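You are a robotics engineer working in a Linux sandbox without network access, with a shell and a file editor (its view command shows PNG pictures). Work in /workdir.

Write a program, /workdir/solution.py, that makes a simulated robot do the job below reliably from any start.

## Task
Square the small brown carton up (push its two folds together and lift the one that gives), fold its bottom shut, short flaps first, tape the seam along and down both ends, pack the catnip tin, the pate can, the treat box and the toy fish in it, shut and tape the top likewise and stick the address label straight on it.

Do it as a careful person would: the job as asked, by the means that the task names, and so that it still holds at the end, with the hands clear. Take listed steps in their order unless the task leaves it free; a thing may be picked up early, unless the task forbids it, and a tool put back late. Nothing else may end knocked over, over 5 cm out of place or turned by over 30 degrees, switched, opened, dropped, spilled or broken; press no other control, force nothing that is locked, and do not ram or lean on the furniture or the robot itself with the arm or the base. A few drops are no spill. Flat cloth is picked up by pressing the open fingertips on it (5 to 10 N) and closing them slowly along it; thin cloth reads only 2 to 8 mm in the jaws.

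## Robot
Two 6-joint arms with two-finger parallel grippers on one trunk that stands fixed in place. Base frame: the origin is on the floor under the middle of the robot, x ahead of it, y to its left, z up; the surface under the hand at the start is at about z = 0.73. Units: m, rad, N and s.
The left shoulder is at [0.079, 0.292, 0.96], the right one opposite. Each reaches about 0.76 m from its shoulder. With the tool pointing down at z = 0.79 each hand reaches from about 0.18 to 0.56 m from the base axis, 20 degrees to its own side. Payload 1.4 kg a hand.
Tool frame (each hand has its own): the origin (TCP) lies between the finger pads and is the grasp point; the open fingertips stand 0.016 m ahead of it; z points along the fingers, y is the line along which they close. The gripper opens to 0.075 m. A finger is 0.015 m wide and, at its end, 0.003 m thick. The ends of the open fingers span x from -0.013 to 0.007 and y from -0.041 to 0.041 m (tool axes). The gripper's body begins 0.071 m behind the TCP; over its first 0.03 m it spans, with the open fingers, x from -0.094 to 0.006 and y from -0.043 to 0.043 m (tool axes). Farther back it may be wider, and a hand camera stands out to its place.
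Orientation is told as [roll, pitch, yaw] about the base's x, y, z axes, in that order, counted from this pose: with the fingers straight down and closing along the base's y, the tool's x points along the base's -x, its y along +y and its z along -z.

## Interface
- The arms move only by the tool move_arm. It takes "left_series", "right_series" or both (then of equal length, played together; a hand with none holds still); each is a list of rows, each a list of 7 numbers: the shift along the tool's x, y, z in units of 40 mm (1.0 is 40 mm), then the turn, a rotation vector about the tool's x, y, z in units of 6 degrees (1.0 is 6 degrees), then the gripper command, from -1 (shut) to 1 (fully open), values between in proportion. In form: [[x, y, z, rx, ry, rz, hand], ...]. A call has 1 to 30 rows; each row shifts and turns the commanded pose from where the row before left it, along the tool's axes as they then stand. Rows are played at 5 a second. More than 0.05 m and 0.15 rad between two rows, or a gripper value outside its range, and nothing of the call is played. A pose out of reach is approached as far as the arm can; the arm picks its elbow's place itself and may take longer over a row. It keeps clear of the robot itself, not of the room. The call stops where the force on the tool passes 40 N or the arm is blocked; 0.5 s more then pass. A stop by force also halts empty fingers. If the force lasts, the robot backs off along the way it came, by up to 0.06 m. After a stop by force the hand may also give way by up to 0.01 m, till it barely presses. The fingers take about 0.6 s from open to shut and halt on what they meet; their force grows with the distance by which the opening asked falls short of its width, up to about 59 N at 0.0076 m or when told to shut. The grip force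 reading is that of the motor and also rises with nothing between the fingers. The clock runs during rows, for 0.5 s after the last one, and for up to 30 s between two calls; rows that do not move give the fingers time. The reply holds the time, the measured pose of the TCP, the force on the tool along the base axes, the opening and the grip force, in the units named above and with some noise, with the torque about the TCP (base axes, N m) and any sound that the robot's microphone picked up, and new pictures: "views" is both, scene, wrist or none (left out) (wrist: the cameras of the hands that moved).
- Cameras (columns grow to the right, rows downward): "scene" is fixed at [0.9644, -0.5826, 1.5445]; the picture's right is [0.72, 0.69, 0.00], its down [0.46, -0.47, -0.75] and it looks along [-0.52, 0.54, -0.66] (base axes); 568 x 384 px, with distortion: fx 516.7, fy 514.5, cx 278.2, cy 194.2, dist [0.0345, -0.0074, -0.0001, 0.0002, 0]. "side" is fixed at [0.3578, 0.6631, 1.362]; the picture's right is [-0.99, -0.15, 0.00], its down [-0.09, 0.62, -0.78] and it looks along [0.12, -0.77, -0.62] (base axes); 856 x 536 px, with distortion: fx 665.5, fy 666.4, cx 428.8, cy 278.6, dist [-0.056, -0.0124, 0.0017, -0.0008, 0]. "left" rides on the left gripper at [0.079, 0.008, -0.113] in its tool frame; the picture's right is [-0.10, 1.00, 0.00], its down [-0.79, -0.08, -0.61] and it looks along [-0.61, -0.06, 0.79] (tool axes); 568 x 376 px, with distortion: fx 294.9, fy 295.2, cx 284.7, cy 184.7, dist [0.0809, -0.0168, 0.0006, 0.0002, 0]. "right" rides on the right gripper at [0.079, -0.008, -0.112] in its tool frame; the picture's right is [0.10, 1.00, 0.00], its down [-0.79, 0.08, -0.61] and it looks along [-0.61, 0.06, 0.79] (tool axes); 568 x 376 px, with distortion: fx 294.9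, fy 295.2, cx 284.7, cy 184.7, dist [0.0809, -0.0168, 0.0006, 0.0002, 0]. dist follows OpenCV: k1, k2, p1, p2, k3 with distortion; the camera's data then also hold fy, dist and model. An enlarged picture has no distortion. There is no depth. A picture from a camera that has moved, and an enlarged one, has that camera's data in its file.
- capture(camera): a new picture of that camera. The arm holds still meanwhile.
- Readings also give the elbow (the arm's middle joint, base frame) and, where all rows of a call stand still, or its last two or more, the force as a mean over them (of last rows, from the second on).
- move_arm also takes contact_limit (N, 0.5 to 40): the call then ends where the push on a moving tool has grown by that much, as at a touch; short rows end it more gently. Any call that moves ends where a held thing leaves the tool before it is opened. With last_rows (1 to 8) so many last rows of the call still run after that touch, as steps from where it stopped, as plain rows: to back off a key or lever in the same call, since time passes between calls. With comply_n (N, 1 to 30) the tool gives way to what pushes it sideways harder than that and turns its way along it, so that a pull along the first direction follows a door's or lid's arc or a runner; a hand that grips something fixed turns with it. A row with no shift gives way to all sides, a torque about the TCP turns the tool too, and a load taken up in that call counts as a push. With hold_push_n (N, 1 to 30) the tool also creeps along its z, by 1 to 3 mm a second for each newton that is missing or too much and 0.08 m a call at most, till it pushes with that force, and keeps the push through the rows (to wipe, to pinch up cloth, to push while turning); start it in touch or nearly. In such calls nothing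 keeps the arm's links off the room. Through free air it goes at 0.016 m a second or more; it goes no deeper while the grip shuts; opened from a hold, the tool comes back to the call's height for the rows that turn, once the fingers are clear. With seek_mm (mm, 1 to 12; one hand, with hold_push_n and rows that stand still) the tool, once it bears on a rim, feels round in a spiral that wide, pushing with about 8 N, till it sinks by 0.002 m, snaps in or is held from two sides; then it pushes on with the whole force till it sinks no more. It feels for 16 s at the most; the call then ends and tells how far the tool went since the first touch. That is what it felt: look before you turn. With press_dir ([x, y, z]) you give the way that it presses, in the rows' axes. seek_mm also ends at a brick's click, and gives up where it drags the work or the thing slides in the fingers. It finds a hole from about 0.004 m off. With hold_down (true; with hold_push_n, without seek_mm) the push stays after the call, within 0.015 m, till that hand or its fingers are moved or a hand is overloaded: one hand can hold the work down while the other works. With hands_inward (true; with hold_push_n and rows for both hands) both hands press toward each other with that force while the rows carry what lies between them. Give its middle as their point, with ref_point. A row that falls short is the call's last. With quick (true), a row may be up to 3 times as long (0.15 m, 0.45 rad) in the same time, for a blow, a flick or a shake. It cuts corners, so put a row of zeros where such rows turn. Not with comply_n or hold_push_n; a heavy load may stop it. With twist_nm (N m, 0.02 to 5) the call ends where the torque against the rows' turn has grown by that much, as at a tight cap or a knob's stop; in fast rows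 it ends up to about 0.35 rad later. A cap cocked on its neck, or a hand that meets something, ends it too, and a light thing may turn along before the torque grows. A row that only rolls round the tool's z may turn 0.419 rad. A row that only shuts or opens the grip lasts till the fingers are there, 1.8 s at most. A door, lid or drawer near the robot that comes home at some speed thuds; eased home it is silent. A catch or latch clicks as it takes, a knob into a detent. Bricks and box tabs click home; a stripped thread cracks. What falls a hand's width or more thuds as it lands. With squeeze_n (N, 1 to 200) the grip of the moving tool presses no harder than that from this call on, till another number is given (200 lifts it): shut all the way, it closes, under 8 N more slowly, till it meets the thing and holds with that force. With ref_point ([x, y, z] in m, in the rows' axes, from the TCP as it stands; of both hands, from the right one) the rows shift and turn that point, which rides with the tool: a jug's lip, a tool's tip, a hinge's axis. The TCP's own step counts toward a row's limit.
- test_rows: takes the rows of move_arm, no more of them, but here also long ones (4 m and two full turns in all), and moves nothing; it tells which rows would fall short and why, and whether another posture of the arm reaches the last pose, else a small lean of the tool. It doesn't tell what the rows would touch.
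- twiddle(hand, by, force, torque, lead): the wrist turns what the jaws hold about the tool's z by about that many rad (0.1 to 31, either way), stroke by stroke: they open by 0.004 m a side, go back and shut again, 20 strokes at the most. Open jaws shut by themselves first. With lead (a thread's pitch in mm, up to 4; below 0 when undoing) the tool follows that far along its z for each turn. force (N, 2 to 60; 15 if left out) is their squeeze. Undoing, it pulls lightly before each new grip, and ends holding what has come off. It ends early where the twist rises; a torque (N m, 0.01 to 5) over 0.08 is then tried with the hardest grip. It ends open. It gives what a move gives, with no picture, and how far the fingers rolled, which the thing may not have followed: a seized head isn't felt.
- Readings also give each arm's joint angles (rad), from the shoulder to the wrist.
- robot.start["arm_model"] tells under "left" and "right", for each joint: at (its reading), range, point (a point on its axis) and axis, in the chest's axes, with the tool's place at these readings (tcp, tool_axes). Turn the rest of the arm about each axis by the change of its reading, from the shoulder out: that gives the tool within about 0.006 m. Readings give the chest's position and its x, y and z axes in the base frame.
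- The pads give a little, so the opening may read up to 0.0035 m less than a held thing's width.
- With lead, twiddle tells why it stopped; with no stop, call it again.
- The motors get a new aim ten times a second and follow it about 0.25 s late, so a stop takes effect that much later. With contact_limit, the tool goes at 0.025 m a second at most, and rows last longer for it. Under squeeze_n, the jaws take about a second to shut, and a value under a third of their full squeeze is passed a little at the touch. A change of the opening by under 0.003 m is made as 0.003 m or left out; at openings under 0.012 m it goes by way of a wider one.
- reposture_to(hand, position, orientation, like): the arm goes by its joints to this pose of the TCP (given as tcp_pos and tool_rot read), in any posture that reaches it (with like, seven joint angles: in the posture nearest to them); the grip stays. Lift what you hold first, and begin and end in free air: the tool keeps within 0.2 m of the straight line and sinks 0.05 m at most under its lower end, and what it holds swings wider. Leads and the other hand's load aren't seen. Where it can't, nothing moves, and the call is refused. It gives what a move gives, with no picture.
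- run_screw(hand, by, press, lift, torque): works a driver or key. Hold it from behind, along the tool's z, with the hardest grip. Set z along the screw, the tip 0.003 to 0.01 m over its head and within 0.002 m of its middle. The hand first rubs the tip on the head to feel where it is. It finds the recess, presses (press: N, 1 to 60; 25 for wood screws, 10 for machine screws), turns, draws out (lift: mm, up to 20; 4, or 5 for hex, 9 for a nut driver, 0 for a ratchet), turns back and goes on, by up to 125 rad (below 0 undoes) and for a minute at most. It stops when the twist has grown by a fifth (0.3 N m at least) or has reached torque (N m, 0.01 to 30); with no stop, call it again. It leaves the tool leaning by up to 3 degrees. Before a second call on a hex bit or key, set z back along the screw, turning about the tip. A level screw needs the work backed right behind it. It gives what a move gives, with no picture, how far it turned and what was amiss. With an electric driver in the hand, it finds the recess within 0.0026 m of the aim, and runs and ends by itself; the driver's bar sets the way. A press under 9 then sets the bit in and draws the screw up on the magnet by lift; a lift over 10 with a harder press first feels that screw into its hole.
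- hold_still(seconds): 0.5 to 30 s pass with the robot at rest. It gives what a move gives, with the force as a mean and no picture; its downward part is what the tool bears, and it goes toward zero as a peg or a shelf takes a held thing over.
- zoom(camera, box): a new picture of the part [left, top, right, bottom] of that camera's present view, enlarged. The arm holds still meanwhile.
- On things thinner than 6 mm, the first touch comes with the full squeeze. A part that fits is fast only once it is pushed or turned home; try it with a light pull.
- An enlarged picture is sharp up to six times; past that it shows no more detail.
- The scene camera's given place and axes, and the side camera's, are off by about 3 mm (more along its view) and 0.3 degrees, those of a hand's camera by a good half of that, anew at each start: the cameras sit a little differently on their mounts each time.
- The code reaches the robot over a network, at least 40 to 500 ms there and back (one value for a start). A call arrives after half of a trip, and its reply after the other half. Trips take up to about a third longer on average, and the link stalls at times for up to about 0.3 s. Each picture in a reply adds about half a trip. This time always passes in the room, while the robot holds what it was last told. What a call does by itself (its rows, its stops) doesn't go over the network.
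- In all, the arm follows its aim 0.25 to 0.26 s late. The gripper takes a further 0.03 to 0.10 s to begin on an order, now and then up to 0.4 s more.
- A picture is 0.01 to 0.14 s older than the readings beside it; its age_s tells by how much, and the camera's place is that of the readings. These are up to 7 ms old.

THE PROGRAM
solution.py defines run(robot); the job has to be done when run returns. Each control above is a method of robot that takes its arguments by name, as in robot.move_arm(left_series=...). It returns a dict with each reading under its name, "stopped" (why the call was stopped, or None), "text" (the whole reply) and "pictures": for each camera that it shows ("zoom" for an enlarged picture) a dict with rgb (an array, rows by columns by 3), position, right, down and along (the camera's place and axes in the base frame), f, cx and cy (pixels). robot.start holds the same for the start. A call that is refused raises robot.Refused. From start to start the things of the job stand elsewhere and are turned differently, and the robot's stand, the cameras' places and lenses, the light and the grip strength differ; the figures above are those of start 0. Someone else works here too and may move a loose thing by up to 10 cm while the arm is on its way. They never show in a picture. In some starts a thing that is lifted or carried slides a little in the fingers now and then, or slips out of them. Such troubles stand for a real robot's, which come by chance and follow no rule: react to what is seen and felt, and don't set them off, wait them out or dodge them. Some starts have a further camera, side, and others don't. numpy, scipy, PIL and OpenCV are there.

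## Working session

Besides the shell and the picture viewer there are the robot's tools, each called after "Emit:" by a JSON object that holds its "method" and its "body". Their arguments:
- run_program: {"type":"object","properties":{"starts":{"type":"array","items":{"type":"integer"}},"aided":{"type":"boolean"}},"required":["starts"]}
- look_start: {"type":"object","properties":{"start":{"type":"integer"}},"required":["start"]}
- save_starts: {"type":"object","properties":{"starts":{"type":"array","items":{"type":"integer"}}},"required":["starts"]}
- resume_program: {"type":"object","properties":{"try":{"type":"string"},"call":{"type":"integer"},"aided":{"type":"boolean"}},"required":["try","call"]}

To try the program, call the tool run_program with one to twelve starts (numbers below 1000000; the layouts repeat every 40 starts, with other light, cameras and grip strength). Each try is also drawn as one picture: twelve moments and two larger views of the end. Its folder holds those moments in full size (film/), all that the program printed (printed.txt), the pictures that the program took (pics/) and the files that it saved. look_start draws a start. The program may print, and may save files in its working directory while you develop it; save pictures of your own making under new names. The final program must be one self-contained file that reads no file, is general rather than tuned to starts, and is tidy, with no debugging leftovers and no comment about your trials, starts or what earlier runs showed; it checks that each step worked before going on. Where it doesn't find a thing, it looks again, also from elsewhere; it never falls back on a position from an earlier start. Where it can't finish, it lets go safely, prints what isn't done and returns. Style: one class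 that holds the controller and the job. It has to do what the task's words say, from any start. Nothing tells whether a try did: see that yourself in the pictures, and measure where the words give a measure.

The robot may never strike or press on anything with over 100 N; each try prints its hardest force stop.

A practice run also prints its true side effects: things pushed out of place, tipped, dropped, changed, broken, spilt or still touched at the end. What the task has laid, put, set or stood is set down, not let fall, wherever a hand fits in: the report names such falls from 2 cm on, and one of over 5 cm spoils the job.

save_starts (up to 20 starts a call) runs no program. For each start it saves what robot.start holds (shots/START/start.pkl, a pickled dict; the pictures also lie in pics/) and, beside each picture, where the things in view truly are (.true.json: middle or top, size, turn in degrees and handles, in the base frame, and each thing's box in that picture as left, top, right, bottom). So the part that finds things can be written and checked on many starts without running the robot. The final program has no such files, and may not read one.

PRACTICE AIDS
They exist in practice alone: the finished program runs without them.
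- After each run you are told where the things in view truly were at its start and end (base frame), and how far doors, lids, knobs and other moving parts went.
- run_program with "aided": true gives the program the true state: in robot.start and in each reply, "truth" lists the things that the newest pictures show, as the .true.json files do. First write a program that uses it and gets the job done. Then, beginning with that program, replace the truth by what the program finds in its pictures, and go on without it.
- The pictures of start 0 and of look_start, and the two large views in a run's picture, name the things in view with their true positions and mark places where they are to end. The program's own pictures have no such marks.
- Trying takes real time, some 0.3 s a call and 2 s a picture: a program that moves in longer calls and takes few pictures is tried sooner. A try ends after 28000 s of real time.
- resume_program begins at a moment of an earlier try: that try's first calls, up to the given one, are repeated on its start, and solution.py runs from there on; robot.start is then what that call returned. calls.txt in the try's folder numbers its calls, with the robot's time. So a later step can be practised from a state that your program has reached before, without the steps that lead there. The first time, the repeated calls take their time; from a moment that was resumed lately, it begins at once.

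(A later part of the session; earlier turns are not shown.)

View /workdir/pics/m.png

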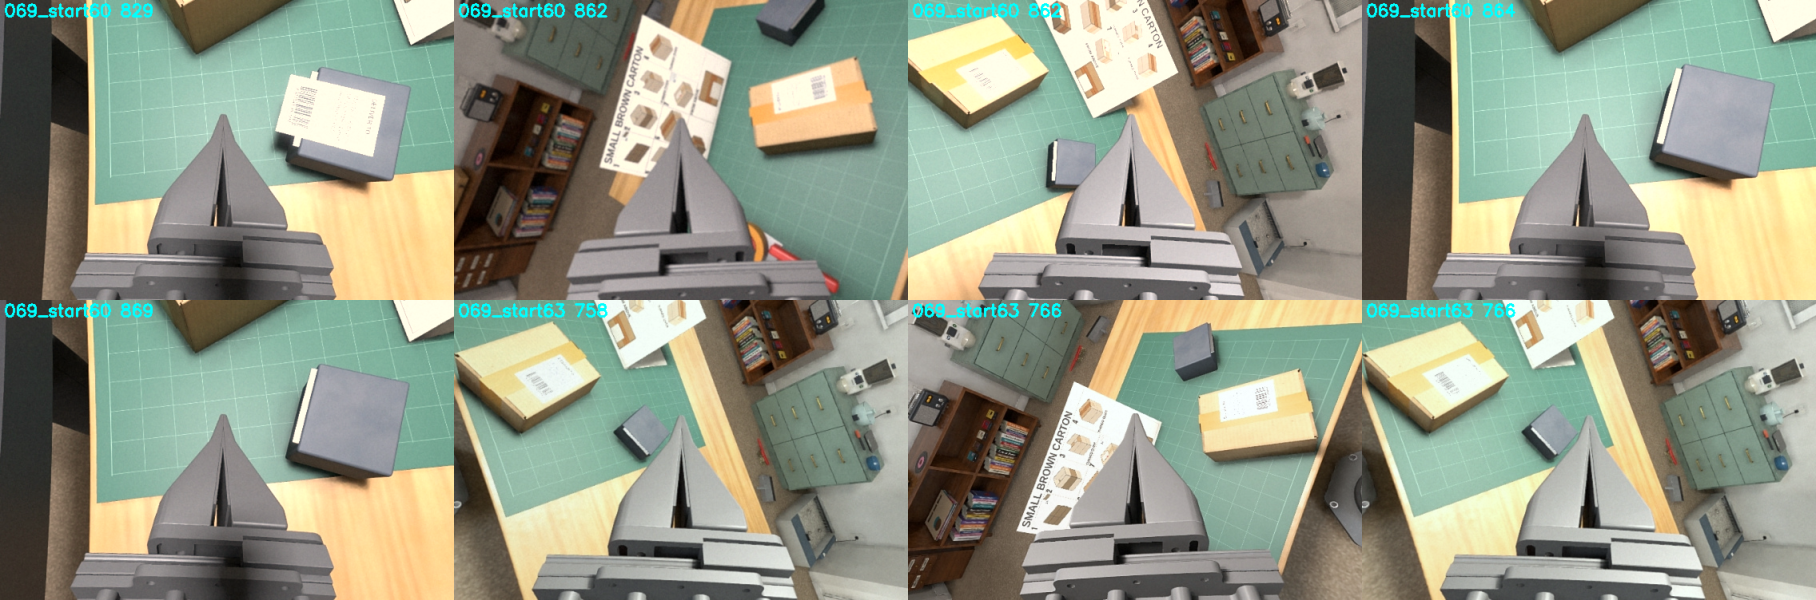

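```bash
cd /workdir && ls && wc -l src/* && cat src/65_seeing.py
```

```text
build.py
dev
ed.py
f_.py
geo.py
grid.py
kin.py
last.sh
lg.py
lib.py
mock.py
mockall.sh
mont.py
nt.sh
pics
r
runs
shots
show.sh
sm.sh
solution.py
src
start0
tab.py
w
   124 src/00_head.py
   303 src/10_geometry.py
    67 src/15_bodies.py
   102 src/20_pictures.py
   232 src/25_matching.py
   167 src/50_control.py
   120 src/55_planning.py
    67 src/60_looking.py
   145 src/65_seeing.py
   242 src/70_goods.py
   572 src/75_carton.py
   170 src/80_tape.py
   105 src/85_label.py
    76 src/90_job.py
  2492 total

    # ------------------------------------------------------------ seeing where things are

    def screens(self, *but):
        """The faces of the tall things, which may hide others."""
        faces = [face for name in (CARD, FEEDER) if name in self.things and name not in but
                 for face in posed(self.things[name], looks_of(name))]
        if CARTON in self.things and CARTON not in but:
            faces += carton_looks(self.things[CARTON], self.shear, self.flaps)
        return faces

    def tiles(self, near, radius, height, yaws):
        """Guesses 0.1 m apart that cover the table within this radius."""
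        steps = np.arange(-8, 9) * 0.1
        spots = [np.add(near[:2], step) for step in itertools.product(steps, steps) if np.hypot(*step) <= radius]
        return [level(x, y, height, yaw) for x, y in spots for yaw in yaws
                if self.front - 0.05 < x < self.front + 0.6 and -0.8 < y < self.side + 0.05]

    def search(self, name, pictures, near, radius, stances=(np.eye(4),)):
        """Whether these pictures show a thing within this radius; if so, it is remembered."""
        yaws = SQUARE * np.arange({TIN: len(stances), CAN: len(stances), BOX: 2, CARD: 1}.get(name, 4))
        guesses = self.tiles(near, radius, MAT + GUN_HEIGHT * (name == GUN), yaws)
        return self.recognise(name, pictures, guesses, 0.05, SQUARE / 2, stances=stances)

    def recognise(self, name, pictures, guesses, reach, turn, needed=RECOGNISED, stances=(np.eye(4),)):
        def fit(stance):
            turns = name not in ROUND or is_on_edge(stance)
            score, T = locate(pictures, posed(stance, looks_of(name)), guesses, reach, turn * turns, self.screens(name), taken)
            if len(stances) > 1: self.note("stance", round(score, 2))  #dev
            return score - 0.02 * is_on_edge(stance), T @ stance

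        taken = [self.things[other][:3, 3] for other in ROUND if other != name and other in self.things]
        score, T = max(map(fit, stances), key=lambda fit: fit[0])
        self.note("see", name, round(score, 2), T[:2, 3], round(np.degrees(yaw_of(T))), "EDGE" * is_on_edge(T))  #dev
        if score > needed:
            self.remember(name, T)
            if name == FEEDER:
                self.remember(LABEL, T @ ON_FEEDER)
        return score > needed

    def survey(self):
        """Calibrate, and find the mat's edges and everything on it."""
        pictures = self.calibrate()
        xs, ys = np.arange(0.05, 0.8, 0.004), np.arange(-0.6, 0.8, 0.004)
        plane = np.stack(np.broadcast_arrays(xs[:, None], ys, MAT), -1)
        mat = sum(cv2.remap(mat_mask(p["rgb"]) & ~p["hidden"], np.float32(project(p, plane)), None, cv2.INTER_NEAREST)
                  for p in pictures) >= 2
        self.front, self.side = xs[mat.sum(1) > 60].min(), ys[mat.sum(0) > 25].max()
        self.solids["table"] = [(pose((self.front + 0.415, self.side - 0.725, MAT - 0.02)), vec(0.44, 0.735, 0.02))]
        self.note("mat", self.front, self.side); self.record("survey", None, pictures)  #dev
        middle = vec(self.front + 0.25, self.side - 0.35, MAT)
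        for name in (CARD, FEEDER, GUN, *SIZE):
            if not self.search(name, pictures, middle, 0.55):
                self.find(name, middle)
        self.gun_home = self.things[GUN]
        self.find_carton(pictures, middle, [(ON_LONG_WALL, self.shear)])

    def see(self, name, hand):
        """Look at a thing from where the hand is, and go looking for it if it is not there."""
        pictures, opening = [self.look(hand)], self.opening[hand]
        self.record("see", name, pictures)  #dev
        if not self.recognise(name, pictures, [self.things[name]], 0.012, 0.25):
            self.find(name, self.things[name][:3, 3])
            self.park(OTHER[hand])
            self.opening[hand] = opening

    def find(self, name, near):
        """Look for a thing round the place where it should be, in the carton if that is open, and all over the table."""
        inside = [(apply(self.things[CARTON], -0.02 * Z), 0.06)] if self.flaps[0].max() < -0.2 else []
        table = [(vec(self.front + 0.2, self.side - aside, MAT), 0.12) for aside in (0.65, 0.9, 1.15, 0.4, 0.15)]
        pictures = []
        for spot, radius in [(near, 0.12), *inside, (near, 0.12), *table]:
            pictures.append(self.look_at(spot, radius, screens=self.screens(name), earlier=pictures))
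            self.record("find", name, pictures)  #dev
            if self.search(name, pictures, spot, 0.15 if len(pictures) == 1 else 0.3, stances_of(name)):
                return
        raise RuntimeError(f"the {name} is nowhere to be seen")

    def see_carton(self):
        """Bring the carton's pose and shape up to date."""
        if not self.carton_seen:
            pictures, K = self.views(), self.things[CARTON]
            self.pictures = pictures
            self.record("carton", None, pictures)  #dev
            bases = {(stance, half): K @ level(0, 0, 0, half * np.pi) @ inverse(stance_pose(stance, self.shear, self.flaps))
                     for stance in STANCES for half in (0, 1)}
            stance, half = max(bases, key=lambda key: bases[key][2, 2] - 0.01 * key[1])
            guess = level(*K[:2, 3], MAT, yaw_of(bases[stance, half]))
            fit = fit_carton(pictures, [guess], 0.1, 0.5, stance, self.shear, np.roll(self.flaps, 2 * half, axis=1), self.screens(CARTON))
            confirmed = self.carried and fit[0] > GLIMPSED and np.less(apart(K, fit[1]), (0.008, 0.07)).all()
            if not confirmed and not self.accept_carton(CERTAIN, *fit):
                shapes = [(stance, SQUARE) for stance in STANCES] + [(ON_LONG_WALL, shear) for shear in (FLAT, 0.5, 1.0)]
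                self.find_carton(pictures, K[:3, 3], shapes[:1 if self.flaps.min() > 1.2 else 4 if self.flaps.max() > 1.5 else 7])
        self.carton_seen = True
        return True

    def find_carton(self, pictures, near, shapes):
        """Try these stances and shears all round a place, with further pictures until the fit is good."""
        guesses = self.tiles(near, 0.3, MAT, SQUARE * np.arange(4))
        for needed in np.linspace(CERTAIN, RECOGNISED, 3):
            fit = max((fit_carton(pictures, guesses, 0.05, SQUARE / 2, *shape, self.flaps, self.screens(CARTON))
                       for shape in shapes), key=lambda fit: fit[0])
            if self.accept_carton(needed, *fit):
                return
            self.pictures = pictures = [*pictures, self.look_at(fit[1][:3, 3] if fit[0] > 0.4 else near, 0.2, earlier=pictures)]
        raise RuntimeError("the carton is not recognised")

    def accept_carton(self, needed, score, K, shear, flaps):
        self.note("see carton", round(score, 2), K[:3, 3], "yaw %.0f up %.0f shear %.0f" % (np.degrees(yaw_of(K)), K[2, 2], np.degrees(shear)), np.degrees(flaps[0]).round())  #dev
        if score > needed:
            self.shear, self.flaps = shear, flaps
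            self.remember(CARTON, K)
        return score > needed

    def see_tape(self):
        """Whether both long flaps are browner near the seam than farther out, all along it."""
        self.see_carton()
        spots = apply(self.things[CARTON] @ SEAM, list(itertools.product(np.linspace(-0.09, 0.09, 10), (-0.012, 0.012), (0,))))
        beside = spots + np.outer(np.resize((-0.04, 0.04), len(spots)), self.things[CARTON][:3, 1])
        contrast = np.array([brownness(picture, spots) - brownness(picture, beside) for picture in self.pictures])
        self.note("tape", *[(100 * np.nan_to_num(c)).astype(int) for c in contrast])  #dev
        return (contrast > 0.07).any(0).mean() > 0.75

    def see_label(self):
        """Whether the label lies on the carton's top."""
        self.see_carton()
        guesses = [self.things[CARTON] @ SEAM @ pose((x, y, 0)) for x in (-0.03, 0.03) for y in (-0.03, 0.03)]
        return self.recognise(LABEL, self.pictures, guesses, 0.03, 0.5, CERTAIN + 0.05)

    def label_waits(self):
        """Whether the label lies on its feeder."""
        T = self.things[FEEDER] @ ON_FEEDER
        pictures = [self.look_at(T[:3, 3], 0.08, self.screens(FEEDER))]
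        self.record("label", None, pictures)  #dev
        self.park(*HANDS)
        return self.recognise(LABEL, pictures, [T], 0.02, 0.3, CERTAIN)

    def gun_has_slid(self):
        """Whether the hand's camera shows the gun elsewhere in the jaws than it was taken."""
        pictures, T = [self.look(LEFT)], self.here(LEFT) @ inverse(self.carried[LEFT][1])
        self.record("grip", T, pictures)  #dev
        score, slide = max((align(pictures, looks_of(GUN), T @ pose(slide * X), 0, 0, 0.001, ())[0], slide)
                           for slide in np.linspace(-0.02, 0.02, 41))
        self.note("see grip", round(score, 2), round(slide * 1000))  #dev
        return score < GLIMPSED or abs(slide) > 0.0045
```

```bash
cd /workdir && cat src/85_label.py && cat src/90_job.py
```

```text
    # ------------------------------------------------------------ the label

    def laying_plan(self, hand, skew, flip, least=-np.inf):
        """How easily a hand lays the label on a long flap; its pitch, the place, and how the other hand presses."""
        boxes, helper, styles = self.boxes(LABEL, *SIZE), OTHER[hand], {}
        places = [self.things[CARTON] @ SEAM @ level(0, side * LABEL_ASIDE, 0, yaw) for side in (-1, 1) for yaw in (0, np.pi)]
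        self.opening = {h: 0.0 for h in HANDS}

        def rate(floor, pitch, index):
            floor, laid = max(least, floor), places[index] @ label_grasp(skew, pitch, flip)
            drawn = shifted(laid, 0.015 * Z - LABEL_DRAW * places[index][:3, 0])
            ease = self.ease(hand, [*hovering(shifted(laid, 0.015 * Z)), drawn], boxes, least=floor)
            if ease <= floor:
                return ease
            arms = [self.balls(hand, self.posture(hand, T)) for T in (laid, shifted(laid, 0.018 * Z), drawn)]
            rating, styles[pitch, index] = self.best(
                lambda low, *p: self.ease(helper, dabs(places[index], LABEL_HOLDS[::2], *p)[::3], boxes, arms, max(floor, low)),
                (0.3, 0.5, 0.7, 0.9), np.arange(0, 6.2, 0.3), (0, 0.8, -0.8, 1.6, -1.6), enough=0.7)
            return min(ease, rating)

        ease, (pitch, index) = self.best(rate, (0.45, 0.6), range(4), enough=0.55)
        return ease, pitch, inverse(self.things[CARTON]) @ places[index], styles.get((pitch, index))

    def take_label(self):
        """Pinch the end of the label that overhangs the feeder, and lift it off."""
        if not self.label_waits():
            self.find(FEEDER, self.things[FEEDER][:3, 3])
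        label, boxes = self.things[LABEL], self.boxes(LABEL)

        def plan(pitch, skew, flip):
            T = shifted(label @ label_grasp(skew, pitch, flip), -0.003 * Z)
            return [shifted(T, -0.04 * heading(yaw_of(label) + skew)), T, shifted(T, 0.09 * Z)]

        def rate(least, pitch, skew, flip, hand):
            self.opening[hand] = 0.05
            ease = self.ease(hand, plan(pitch, skew, flip), boxes, least=least)
            return ease if ease <= least else min(ease, self.laying_plan(hand, skew, flip, least)[0])

        ease, (*picks, hand) = self.best(rate, (0.15, 0.3, 0.45, 0.6), (0, 0.3, -0.3, 0.6, -0.6, 0.9, -0.9), (1, -1),
                                         (RIGHT, LEFT), enough=0.5)
        self.note("pick", "label", round(ease, 2), picks, hand)  #dev
        if ease < 0.45 and self.things[CARTON][1, 3] < 0.11:
            self.slide_carton(shifted(self.things[CARTON], (0.14 - self.things[CARTON][1, 3]) * Y))
            raise RuntimeError("the carton stands in the way of the label")
        require(ease > 0, "no arm can take the label")
        self.label_hold = hand, *picks[1:], *self.laying_plan(hand, *picks[1:])[1:]
        self.opening[hand] = 0.05
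        before, on, above = plan(*picks)
        self.reach(hand, before, 0.003)
        self.move(0.03, **{hand: on})
        require(np.linalg.norm(self.lag(hand)) < 0.012, "the fingers do not get round the label")
        self.settle(hand, within=0.003, tries=2)
        self.snap("take", label[:3, 3], .25); self.err("take", hand)  #dev
        self.grip(**{hand: 0.0})
        self.carried[hand] = LABEL, label_grasp(picks[1], 0, picks[2])
        del self.solids[LABEL]
        self.move(0.05, **{hand: above})

    def lay_label(self):
        """Lay the label down from its far end, and hold it there while the finger is drawn from under it."""
        if not self.carried:
            self.see_carton()
            self.take_label()
        self.see_carton()
        hand, skew, flip, pitch, place, style = self.label_hold
        helper, place = OTHER[hand], self.things[CARTON] @ place
        laid = place @ label_grasp(skew, pitch, flip)
        arc = [shifted(laid, 0.1 * place[:3, :3] @ vec(1 - np.cos(slope), 0, np.sin(slope))) for slope in np.linspace(pitch + 0.15, 0, 5)]
        self.note("pick", "lay", pitch, place[:3, 3], style)  #dev
        self.reach(hand, shifted(arc[0], 0.03 * Z), 0.0015)
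        self.snap("hang", place[:3, 3], .3)  #dev
        self.move(0.04, **{hand: arc})
        self.snap("laid", place[:3, 3], .3); self.err("laid", hand)  #dev
        holding = dabs(place, LABEL_HOLDS, *style)
        self.reach(helper, shifted(holding[0], 0.03 * Z))
        self.move(0.05, **{helper: holding[:-1]})
        self.snap("held", place[:3, 3], .3); self.err("held", *HANDS)  #dev
        del self.carried[hand]
        self.opening[hand] = 0.014
        drawn = shifted(laid, 0.003 * Z - LABEL_DRAW * place[:3, 0])
        self.move(0.015, **{hand: [shifted(laid, 0.005 * Z), drawn, shifted(drawn, 0.012 * Z)]})
        self.snap("out", place[:3, 3], .3); self.err("out", hand)  #dev
        self.move(0.06, **{helper: holding[-1]})
        self.things[LABEL], self.label_laid = place, True

    def smooth_label(self):
        """Press all of the label on."""
        place, boxes = self.things[LABEL], self.boxes(CARTON, LABEL, *SIZE)
        spots = list(itertools.product((-0.043, -0.015, 0.015, 0.043), (-0.022, 0.022)))
        self.opening = {h: 0.0 for h in HANDS}
        ease, (*style, hand) = self.best(lambda least, *p: self.ease(p[-1], dabs(place, spots, *p[:-1])[::3], boxes, least=least),
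                                         (0.3, 0.5, 0.7), np.arange(0, 6.2, 0.4), (0,), HANDS, enough=0.7)
        require(ease > 0, "no arm can press the label on")
        way = dabs(place, spots, *style)
        self.reach(hand, shifted(way[0], 0.02 * Z))
        self.move(0.06, **{hand: way})
        self.label_pressed = True

    def stick_label(self):
        self.achieve(lambda: self.label_laid and (self.see_label() or not self.label_waits()), self.lay_label)
        self.achieve(lambda: self.label_pressed, self.smooth_label)
        require(self.see_label(), "the label has come off")
        askew = np.degrees(abs(wrap(yaw_of(self.things[LABEL]) - yaw_of(self.things[CARTON]), np.pi)))
        require(askew < 8, f"the label is {askew:.0f} degrees askew")

    # ------------------------------------------------------------ the job

    def back_off(self, park=True):
        """Take the hands off what they press or pinch, set down what they carry and park them."""
        def retreat(hand):
            here, boxes = self.here(hand), self.boxes(*self.things)
            ends = [shifted(here @ pose(-back * Z), 0.02 * Z) for back in (0.045, 0.02, 0)]
            return [here] * 3 + [*self.best(lambda least, T: self.ease(hand, [T], boxes), ends, enough=0)[1]]

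        working = [h for h in HANDS if h in self.push or CARTON in self.solids
                   and ball_gaps(self.balls(h), stacked(self.solids[CARTON])).min() < 0.004]
        self.push.clear()
        if working:
            self.opening.update({h: max(self.opening[h], 0.03) for h in working})
            self.move(0.08, **{h: retreat(h) for h in working})
        self.park(*(h for h in HANDS if park and h not in self.carried))
        for hand, (name, _) in list(self.carried.items()):
            if name != LABEL:
                self.put_down(hand, self.things[name])
        self.park(*HANDS * park)
        while self.mislaid:
            name = self.mislaid.pop()
            self.find(name, self.things[name][:3, 3])

    def achieve(self, done, act, tries=6, park=True):
        """Act until a check shows that a step is done."""
        complaint = "repeated tries had no effect"
        for _ in range(tries):
            if done():
                return
            for action in (act, lambda: self.back_off(park)):
                try:
                    action()
                except (RuntimeError, self.robot.Refused) as trouble:
                    complaint = str(trouble)
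                    self.troubled(complaint)  #dev
        require(done(), complaint)

    def put_gun_back(self):
        self.lay_gun(self.gun_home)
        self.park(LEFT)

    def steps(self):
        return (("finding the things", self.survey),
                ("clearing the mat", self.clear_mat),
                ("squaring the carton up", self.square_up),
                ("standing it on end", self.stand_up),
                ("folding the bottom's short flaps", self.fold_short_flaps),
                ("laying the tape gun ready", self.turn_gun),
                ("folding the bottom's long flaps", self.fold_long_flaps),
                ("taping the bottom", self.tape_end),
                ("turning the carton over", self.turn_over),
                ("packing the goods", self.pack),
                ("folding the top's short flaps", self.fold_short_flaps),
                ("folding the top's long flaps", self.fold_long_flaps),
                ("taping the top", self.tape_end),
                ("putting the tape gun back", self.put_gun_back),
                ("sticking the label on", self.stick_label))

    def do_job(self):
        """Take the steps in their order. If one cannot be done, let go, tidy up and say what is left."""
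        for index, (_, step) in enumerate(self.steps()):
            try:
                step()
            except (RuntimeError, self.robot.Refused) as trouble:
                for tidy in [self.back_off] + [self.put_gun_back] * (self.gun_rest is not None):
                    with contextlib.suppress(RuntimeError, self.robot.Refused):
                        tidy()
                print(f"Stopped: {trouble}. Not done: {', '.join(name for name, _ in self.steps()[index:])}.")
                return
        print("The carton is packed, taped and labelled.")


def run(robot):
    Packer(robot).do_job()
```

```bash
cd /workdir && cat w/pd.py && cat src/25_matching.py | sed -n 1,232p
```

```text
from lib import *
import os
def packer(r):
    s=Packer.__new__(Packer); s.__dict__.update(pickle.loads(pickle.dumps(r['state']))); s.solids={}; s.note=lambda *a:None
    if r['kind']=='survey': s.things=dict(load('runs/%s/ck_1.pkl'%r['run'])['things'])
    for n,T in list(s.things.items()): s.remember(n,T)
    return s
def runs(*n): return [d.split('/')[-1] for k in n for d in sorted(glob.glob('runs/%s_start*'%k))]
def cases(run,kinds='survey see find carton'):
    for r in records(run,kinds):
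        for n,T in r.get('truth',{}).items():
            if r['kind'] in('see','find') and n!=r['arg']: continue
            f=carton_looks(*T) if n==CARTON else posed(T,looks_of(n))
            if n==CARTON and T[0][2,3]>.87: continue
            P=best_views(r['pics'],f,4) if r['kind']!='find' else r['pics'][-1:]
            if r['kind']=='find' and len(r['pics'])>1: continue
            yield r,n,T,f,P


# ---------------------------------------------------------------- finding things in pictures
# A thing's looks are flat convex faces: corners, colour, and how much each side counts as an edge.

def oval(x, y, z, half_length, half_width, count=12):
    return np.array([vec(x, y, z) + (half_length, half_width, 0) * heading(a) for a in np.arange(count) * 2 * np.pi / count])


def oblong(x, y, z, half_length, half_width):
    return vec(x, y, z) + np.array([(1, 1, 0), (-1, 1, 0), (-1, -1, 0), (1, -1, 0)]) * (half_length, half_width, 0)


def prism(top, height, colour, top_colour):
    foot = top - height * Z
    sides = [(np.array([top[i], foot[i], foot[i - 1], top[i - 1]]), colour, (0.5 * (len(top) == 4), 0.7, 0, 0))
             for i in range(len(top))]
    return [(top, top_colour, 1)] + sides


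def looks_of(name):
    if name == FISH:
        tail = np.array([(-0.016, 0, 0.014), (-0.036, 0.014, 0.014), (-0.036, -0.014, 0.014)])
        return [(oval(0.0095, 0, 0.011, 0.028, 0.018), "cyan", 1), (tail, "cyan", 1)]
    if name in SIZE:
        length, width, height = SIZE[name]
        top = (oblong if name == BOX else oval)(0, 0, height, length / 2, width / 2)
        side, end = {TIN: ("green", "steel"), CAN: ("purple", "steel"), BOX: ("orange", "orange")}[name]
        return [*prism(top, height, side, end), (top - height * Z, end, 0)]
    if name == GUN:
        return [*prism(oblong(0.007, 0, 0.015, 0.063, 0.01), 0.03, "red", "red"),
                *prism(oval(0.128, 0.027, 0.025, 0.054, 0.054, 20), 0.046, "tape", "tape"),
                (oval(0.128, 0.027, 0.0265, 0.038, 0.038, 20), "red", 1)]
    if name == LABEL:
        return [(oblong(0, 0, 0, 0.057, 0.038), "white", 1)]
    if name == FEEDER:
        return prism(oblong(0, 0, 0.073, 0.057, 0.059), 0.073, "slate", "slate") + posed(ON_FEEDER, looks_of(LABEL))
    return [(np.array([(0, 0.21, 0), (0, -0.21, 0), (0.135, -0.21, 0.27), (0.135, 0.21, 0.27)]), "white", (1, 0.5, 0, 0.5))]


def carton_looks(K, shear, flaps):
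    faces = []
    for (T, half), angle in zip(carton_panels(K, shear, flaps), [None] * 4 + list(flaps.flat)):
        corners = apply(T, oblong(0, 0, 0, half[0] + 0.001, half[2])[:, (0, 2, 1)])
        corners = np.roll(corners, 2 * (len(faces) >= 8), axis=0)
        weights = (0, 0.5, 0, 0.5) if angle is None else (angle != SQUARE, 0.6, min(abs(angle), 1), 0.6)
        faces.append((corners, "board", weights))
    return faces


def posed(T, faces):
    return [(apply(T, corners), *rest) for corners, *rest in faces]


def radius_of(faces):
    corners = np.vstack([face[0] for face in faces])
    return np.sqrt(2 * np.mean(corners[:, :2] ** 2))


def in_view(picture, points):
    height, width = picture["hidden"].shape
    u, v = project(picture, points).astype(int).T
    return ~picture["hidden"][np.clip(v, 0, height - 1), np.clip(u, 0, width - 1)]


def hidden_by(picture, bodies):
    """Mask of the picture's rim and of the pixels behind these convex groups of balls."""
    mask, camera = np.ones(picture["rgb"].shape[:2], np.uint8), picture["pose"]
    mask[2:-2, 2:-2] = 0
    ring = oval(0, 0, 0, 1, 1, 8) @ camera[:3, :3].T
    for balls in bodies:
        points = (balls[:, None, :3] + (balls[:, None, 3:] + 0.003) * ring).reshape(-1, 3)
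        points = points[(points - camera[:3, 3]) @ camera[:3, 2] > 0.01]
        if len(points):
            cv2.fillConvexPoly(mask, cv2.convexHull(project(picture, points).astype(np.int32)), 1)
    return mask > 0


def edge_distances(rgb):
    """For each direction, the distance from every pixel to the nearest edge that runs that way."""
    tone = cv2.GaussianBlur(np.log(rgb.astype(np.float32) + 25), (0, 0), 1.0)
    gx, gy = (cv2.Sobel(tone, cv2.CV_32F, *order) * 125 for order in ((1, 0), (0, 1)))
    edges = cv2.Canny(gx.astype(np.int16), gy.astype(np.int16), 22, 40, L2gradient=True) > 0
    sine, cosine = (cv2.GaussianBlur(term.sum(2), (0, 0), 1.0) for term in (2 * gx * gy, gx * gx - gy * gy))
    runs = np.arctan2(sine, cosine) / 2 + SQUARE
    return [cv2.distanceTransform(np.uint8(~edges | (abs(wrap(runs - way, np.pi)) > 0.25)), cv2.DIST_L2, 3)
            for way in np.arange(DIRECTIONS) * np.pi / DIRECTIONS]


def evidence(picture):
    """Layers of a picture: edge distances in quarter pixels, then how well each colour fits. Unseen pixels hold 255."""
    if "layers" not in picture:
        hue, sat, val = cv2.split(cv2.cvtColor(cv2.GaussianBlur(picture["rgb"] * picture["tint"], (0, 0), 0.8), cv2.COLOR_RGB2HSV))
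        colours = [(abs(wrap(hue - sum(hues) / 2, 360)) <= np.ptp(hues) / 2) & (sats[0] <= sat) & (sat <= sats[1]) & (val >= least)
                   for hues, sats, least in COLOURS.values()]
        glare = picture["rgb"].max(2) > 248
        layers = np.uint8([np.minimum(4 * d, 250) for d in edge_distances(picture["rgb"])]
                          + [cv2.GaussianBlur(np.float32(np.maximum(250 * c, 110 * glare)), (0, 0), 1) for c in colours])
        layers[:, picture["hidden"]] = 255
        picture["layers"] = layers
    return picture["layers"]


def brownness(picture, points):
    """How much less blue than red the picture is at these points; not a number where they are not seen."""
    pixels = np.float32(project(picture, points))[None]
    red, _, blue = cv2.remap(cv2.blur(picture["rgb"], (3, 3)), pixels, None, cv2.INTER_LINEAR)[0].T + 5.0
    return np.where(in_view(picture, points), np.log(red / blue), np.nan)


def covered(eye, points, faces):
    """Which points have one of the faces between them and the eye."""
    hidden, sights = np.zeros(len(points), bool), points - eye
    for corners, *_ in faces:
        sides = np.cross(corners - eye, np.roll(corners, -1, 0) - eye)
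        normal = unit(sides.sum(0))
        depth = normal @ (corners[0] - eye)
        hidden |= (sights @ sides.T * depth > 0).all(1) & (sights @ normal * np.sign(depth) > abs(depth) + 0.001)
    return hidden


def probes(faces, spacing):
    """Pieces of the faces' sides: middle, run, weight as an edge, the middle of the face and its colour's layer."""
    sides = np.array([np.r_[a, b - a, weight, corners.mean(0), DIRECTIONS + list(COLOURS).index(colour)]
                      for corners, colour, weights in faces
                      for a, b, weight in zip(corners, np.roll(corners, -1, 0), np.resize(weights, len(corners)))])
    counts = np.ceil(np.linalg.norm(sides[:, 3:6], axis=1) / spacing).astype(int)
    sides[:, 3:6] /= counts[:, None]
    pieces = np.repeat(sides, counts, axis=0)
    steps = np.concatenate([np.arange(count) + 0.5 for count in counts])
    return pieces[:, :3] + steps[:, None] * pieces[:, 3:6], pieces[:, 3:6], pieces[:, 6], pieces[:, 7:10], pieces[:, 10].astype(int)


def tally(pictures, faces, motions, blur, screens=()):
    """For each motion of the faces: the length of their edges that the pictures bear out, and that is in view;
    then likewise the area that has the right colour. Edges may be off by about `blur`.

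    A small part always counts as seen and wrong, so that a mere glimpse is not trusted.
    """
    points, runs, weights, middles, colours = probes(faces, max(0.008, 4 * blur))
    inner = middles + (points - middles) * np.resize((0.85, 0.4, 0.68), len(points))[:, None]
    doubt = 0, weights @ np.linalg.norm(runs, axis=1), 0, np.linalg.norm(np.cross(points - middles, runs), axis=1).sum() / 3
    counts, each = np.outer(doubt, [0.06] * len(motions)), motions[:, :3].transpose(0, 2, 1)

    def read(picture, layer, pixels):
        layers = evidence(picture)
        u, v = (np.clip(pixels[..., i] + 0.5, 0, layers.shape[2 - i] - 1).astype(int) for i in (0, 1))
        return layers[layer, v, u]

    def pixels_of(picture, points):
        return project(picture, points @ each[:, :3] + each[:, 3:])

    for picture in pictures:
        eye = picture["pose"][:3, 3]
        on_edge, on_face = ~covered(eye, np.vstack([points, inner]), [*faces, *screens]).reshape(2, -1)
        on_edge &= weights > 0
        sights = (points - eye) / np.linalg.norm(points - eye, axis=1)[:, None]
        lengths = (weights * np.linalg.norm(np.cross(sights, runs), axis=1))[on_edge]
        areas = abs(np.cross(points - middles, runs) * sights).sum(1)[on_face] / 2
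        pixels = pixels_of(picture, points[on_edge])
        ways = pixels_of(picture, (points + runs / 10)[on_edge]) - pixels
        gaps = read(picture, np.round(np.arctan2(ways[..., 1], ways[..., 0]) * DIRECTIONS / np.pi).astype(int) % DIRECTIONS, pixels)
        fits = read(picture, colours[on_face], pixels_of(picture, inner[on_face]))
        slack = 4 * np.hypot(1.2, blur * picture["f"] / np.linalg.norm(points.mean(0) - eye))
        counts += [(gaps < 255) / (1 + (gaps / slack) ** 2) @ lengths, (gaps < 255) @ lengths,
                   (fits < 255) * fits / 250 @ areas, (fits < 255) @ areas]
    return counts


def align(pictures, faces, T, reach, turn, step, screens, taken=()):
    """The best score, from 0 to 1, and pose of faces that may be slid and turned in the x-y plane of their frame T."""
    radius = radius_of(faces)
    shifts, turns = (np.linspace(-span, span, 1 + 2 * int(np.ceil(span / size))) for span, size in ((reach, step), (turn, step / radius)))
    offsets = np.array(list(itertools.product(shifts, shifts, turns)))
    poses = np.tile(np.eye(4), (len(offsets), 1, 1))
    poses[:, :2, 3], poses[:, :3, :3] = offsets[:, :2], Rotation.from_rotvec(offsets[:, 2:] * Z).as_matrix()
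    found, length, fitting, area = tally(pictures, posed(T, faces), T @ poses @ inverse(T), 0.6 * step + 0.0003, screens)
    scores = (found / length) ** 0.6 * (fitting / area) ** 0.4
    for spot in taken:
        scores *= np.linalg.norm(apply(T, poses[:, :3, 3]) - spot, axis=1) > 0.03
    return scores.max(), T @ poses[np.argmax(scores)]


def best_views(pictures, faces, count):
    """The pictures that show most of the faces, from nearest by."""
    points = probes(faces, 0.05)[0]

    def worth(picture):
        sight = points.mean(0) - picture["pose"][:3, 3]
        return in_view(picture, points).mean() ** 3 * (0.3 - unit(sight)[2]) / (0.3 + np.linalg.norm(sight))

    return sorted(pictures, key=worth)[-count:] if len(pictures) > count else pictures


def locate(pictures, faces, guesses, reach, turn, screens=(), taken=()):
    """The best score and pose of a thing within this reach and turn of one of the guesses, off the spots that are taken."""
    fits, radius = [(0, T) for T in guesses], radius_of(faces)
    for step, kept in zip(np.geomspace(min(reach / 3, max(0.01, radius / 6)), 0.0006, 4), (len(fits), 8, 3, 1)):
        fits = [align(best_views(pictures, posed(T, faces), 4), faces, T, reach, turn, step, screens, taken)
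                for _, T in sorted(fits, key=lambda fit: -fit[0])[:kept]]
        reach, turn = step, min(turn, step / radius)
    return fits[0]


def stance_pose(stance, shear, flaps):
    """The carton's pose over a point of the mat as it rests on either end, on a long wall or on a short one."""
    R = (np.eye(3), rot(np.pi * X), rot(SQUARE * X), rot(SQUARE * X) @ rot(-shear * Z))[stance]
    return pose(-box_corners(carton_panels(pose(R=R), shear, flaps))[..., 2].min() * Z, R)


def fit_carton(pictures, guesses, reach, turn, stance, shear, expected, screens):
    """The score, pose, shear and flap angles of the carton, which should have about this shear and these angles."""
    def looks(shear, flaps):
        return carton_looks(stance_pose(stance, shear, expected), shear, flaps)

    def merit(index, angle):
        faces = looks(shear, np.where(np.arange(8).reshape(2, 4) == index, angle, flaps))
        found, length, fitting, area = tally(pictures, posed(T, faces), np.eye(4)[None], 0.002, screens)[:, 0]
        return found - 0.45 * length + 15 * (fitting - area) - 0.15 * min(abs(angle - expected[0, index]), 0.4)

    flaps = expected.copy()
    _, T = locate(pictures, looks(shear, flaps), guesses, reach, turn, screens)
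    pictures = best_views(pictures, posed(T, looks(shear, flaps)), 4)
    for step in (0.15, 0.05, 0.02):
        shears = shear + step * np.arange(-2, 3) if shear > 0.2 and expected.max() < 1.5 else [shear]
        _, T, shear = max(((*align(pictures, looks(angle, flaps), T, 0.16 * step, step / 2, 0.04 * step, screens), angle)
                           for angle in np.maximum(shears, FLAT)), key=lambda fit: fit[0])
        for index in (3, 1, 2, 0) if stance == UPRIGHT and expected[0].min() < 1.5 else ():
            angles = np.arange(-0.8, 1.9, 0.06) if step > 0.02 else flaps[0, index] + step * np.arange(-5, 6)
            flaps[0, index] = max(angles, key=lambda angle: merit(index, angle))
    score, T = align(pictures, looks(shear, flaps), T, 0.002, 0.01, 0.0006, screens)
    return score, T @ stance_pose(stance, shear, expected), shear, flaps
```

```bash
cd /workdir && ls runs | tail -40 && cat src/60_looking.py && ls /tmp/*.py
```

```text
065_start25
065_start29
065_start33
065_start35
065_start41
065_start42
065_start43
065_start47
065_start50
065_start55
065_start71
066_start55
067_start111
067_start12
067_start14
067_start16
067_start17
067_start18
067_start19
067_start4
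067_start5
067_start66
067_start9
067_start95
068_start20
068_start21
068_start23
068_start39
069_start24
069_start28
069_start30
069_start32
069_start34
069_start36
069_start37
069_start38
069_start60
069_start61
069_start63
069_start79

    # ------------------------------------------------------------ looking and calibrating

    def look(self, hand):
        """A picture of a hand's camera with its true pose and the part that the arms hide."""
        self.stay(hand, views="wrist")
        picture = dict(self.reply["pictures"][hand], pose=self.here(hand) @ self.mount[hand], tint=self.tint[hand])
        own, other = placed(self.here(hand), hand_balls(hand, self.jaws(hand))), self.balls(OTHER[hand])
        picture["hidden"] = hidden_by(picture, [own[:18:2], own[1:18:2], own[12:29], *np.split(other, (HAND_BALLS, -LINK_BALLS, -2))])
        picture["id"] = hand, self.robot.shots[hand]  #dev
        return picture

    def views(self):
        """A picture from each free hand, parked and with its fingers shut."""
        free = [hand for hand in HANDS if hand not in self.carried]
        self.park(*free)
        self.opening.update(dict.fromkeys(free, 0.0))
        return [self.look(hand) for hand in free]

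    def look_at(self, middle, radius, screens=(), earlier=()):
        """A picture of a level disc from where a free hand sees it best, and from elsewhere than the earlier ones."""
        points, boxes = np.vstack([middle, oval(*middle, radius, radius)]), self.boxes()
        free = [hand for hand in HANDS if hand not in self.carried]
        self.opening.update(dict.fromkeys(free, 0.0))
        arms = {hand: [self.balls(OTHER[hand])] for hand in free}

        def rate(least, hand, q):
            T = chain(hand, q * MIRROR[hand])[0]
            camera = T @ self.mount[hand]
            eye = camera[:3, 3]
            worth = (0.3 + unit(eye - middle)[2]) / (0.6 + np.linalg.norm(eye - middle))
            worth *= min([1] + [np.linalg.norm(eye - picture["pose"][:3, 3]) / 0.12 for picture in earlier])
            if worth > least:
                seen = in_view(dict(self.lens[hand], pose=camera), points)
                worth *= np.mean(seen & ~covered(eye, points, screens) if worth * seen.mean() ** 2 > least else seen) ** 2
            return worth if worth <= least or self.ease(hand, [T], boxes, arms[hand], 0.7) > 0.7 else -np.inf

        _, (hand, q) = self.best(rate, free, np.random.default_rng(len(earlier)).uniform(*LOOKING_RANGE, (3000, 6)), enough=np.inf)
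        self.travel(hand, self.solve(hand, chain(hand, q * MIRROR[hand])[0]))
        return self.look(hand)

    def calibrate(self):
        """Look over the bench from many postures and fit each arm's errors to the mat's grid."""
        self.opening = {h: 0.0 for h in HANDS}
        sights, pictures = {h: [] for h in HANDS}, {h: [] for h in HANDS}
        for left, right in zip([*SURVEY, PARKED], [*SURVEY[::-1], PARKED]):
            self.turn_joints(left=left, right=right * MIRROR[RIGHT])
            for hand in HANDS:
                self.lens[hand] = picture = self.look(hand)
                pictures[hand].append((self.joints(hand), picture))
                found = left is not PARKED and pose_on_grid(picture, picture["pose"], self.here(hand)[:3, 3])
                if found:
                    sights[hand].append((self.joints(hand), *found))
        require(min(map(len, sights.values())) >= 4, "the mat's grid is not seen well enough to calibrate the arms")
        self.fit_arms(sights)
        for hand in HANDS:
            mat = np.median(np.vstack([p["rgb"][mat_mask(p["rgb"]) > 0] for _, p in pictures[hand]]), axis=0)
            self.tint[hand] = np.float32(MAT_TINT * mat[1] / mat)
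        return [dict(picture, pose=true_pose(h, q, self.errors[h]) @ self.mount[h], tint=self.tint[h])
                for h in HANDS for q, picture in pictures[h]]

    def fit_arms(self, sights):
        slips = [(camera @ inverse(self.mount[h]) - chain(h, q)[0])[:2, 3] for h in HANDS for q, camera, _ in sights[h]]
        self.grid_shift = np.r_[np.angle(np.exp(2j * np.pi / GRID * np.array(slips)).sum(0)) * GRID / (2 * np.pi), 0]
        for hand in HANDS:
            self.errors[hand], self.mount[hand] = fit_arm(hand, sights[hand], self.mount[hand], self.grid_shift)
            self.note("calibration", hand, len(sights[hand]), (self.errors[hand] * 1000).round(), self.grid_shift, np.array([np.linalg.norm(wrap((true_pose(hand, q, self.errors[hand]) - c @ inverse(self.mount[hand]))[:3, 3], GRID)) * 1000 for q, c, _ in sights[hand]]).round(1))  #dev
/tmp/a.py
/tmp/e.py
/tmp/f.py
/tmp/mask.py
```

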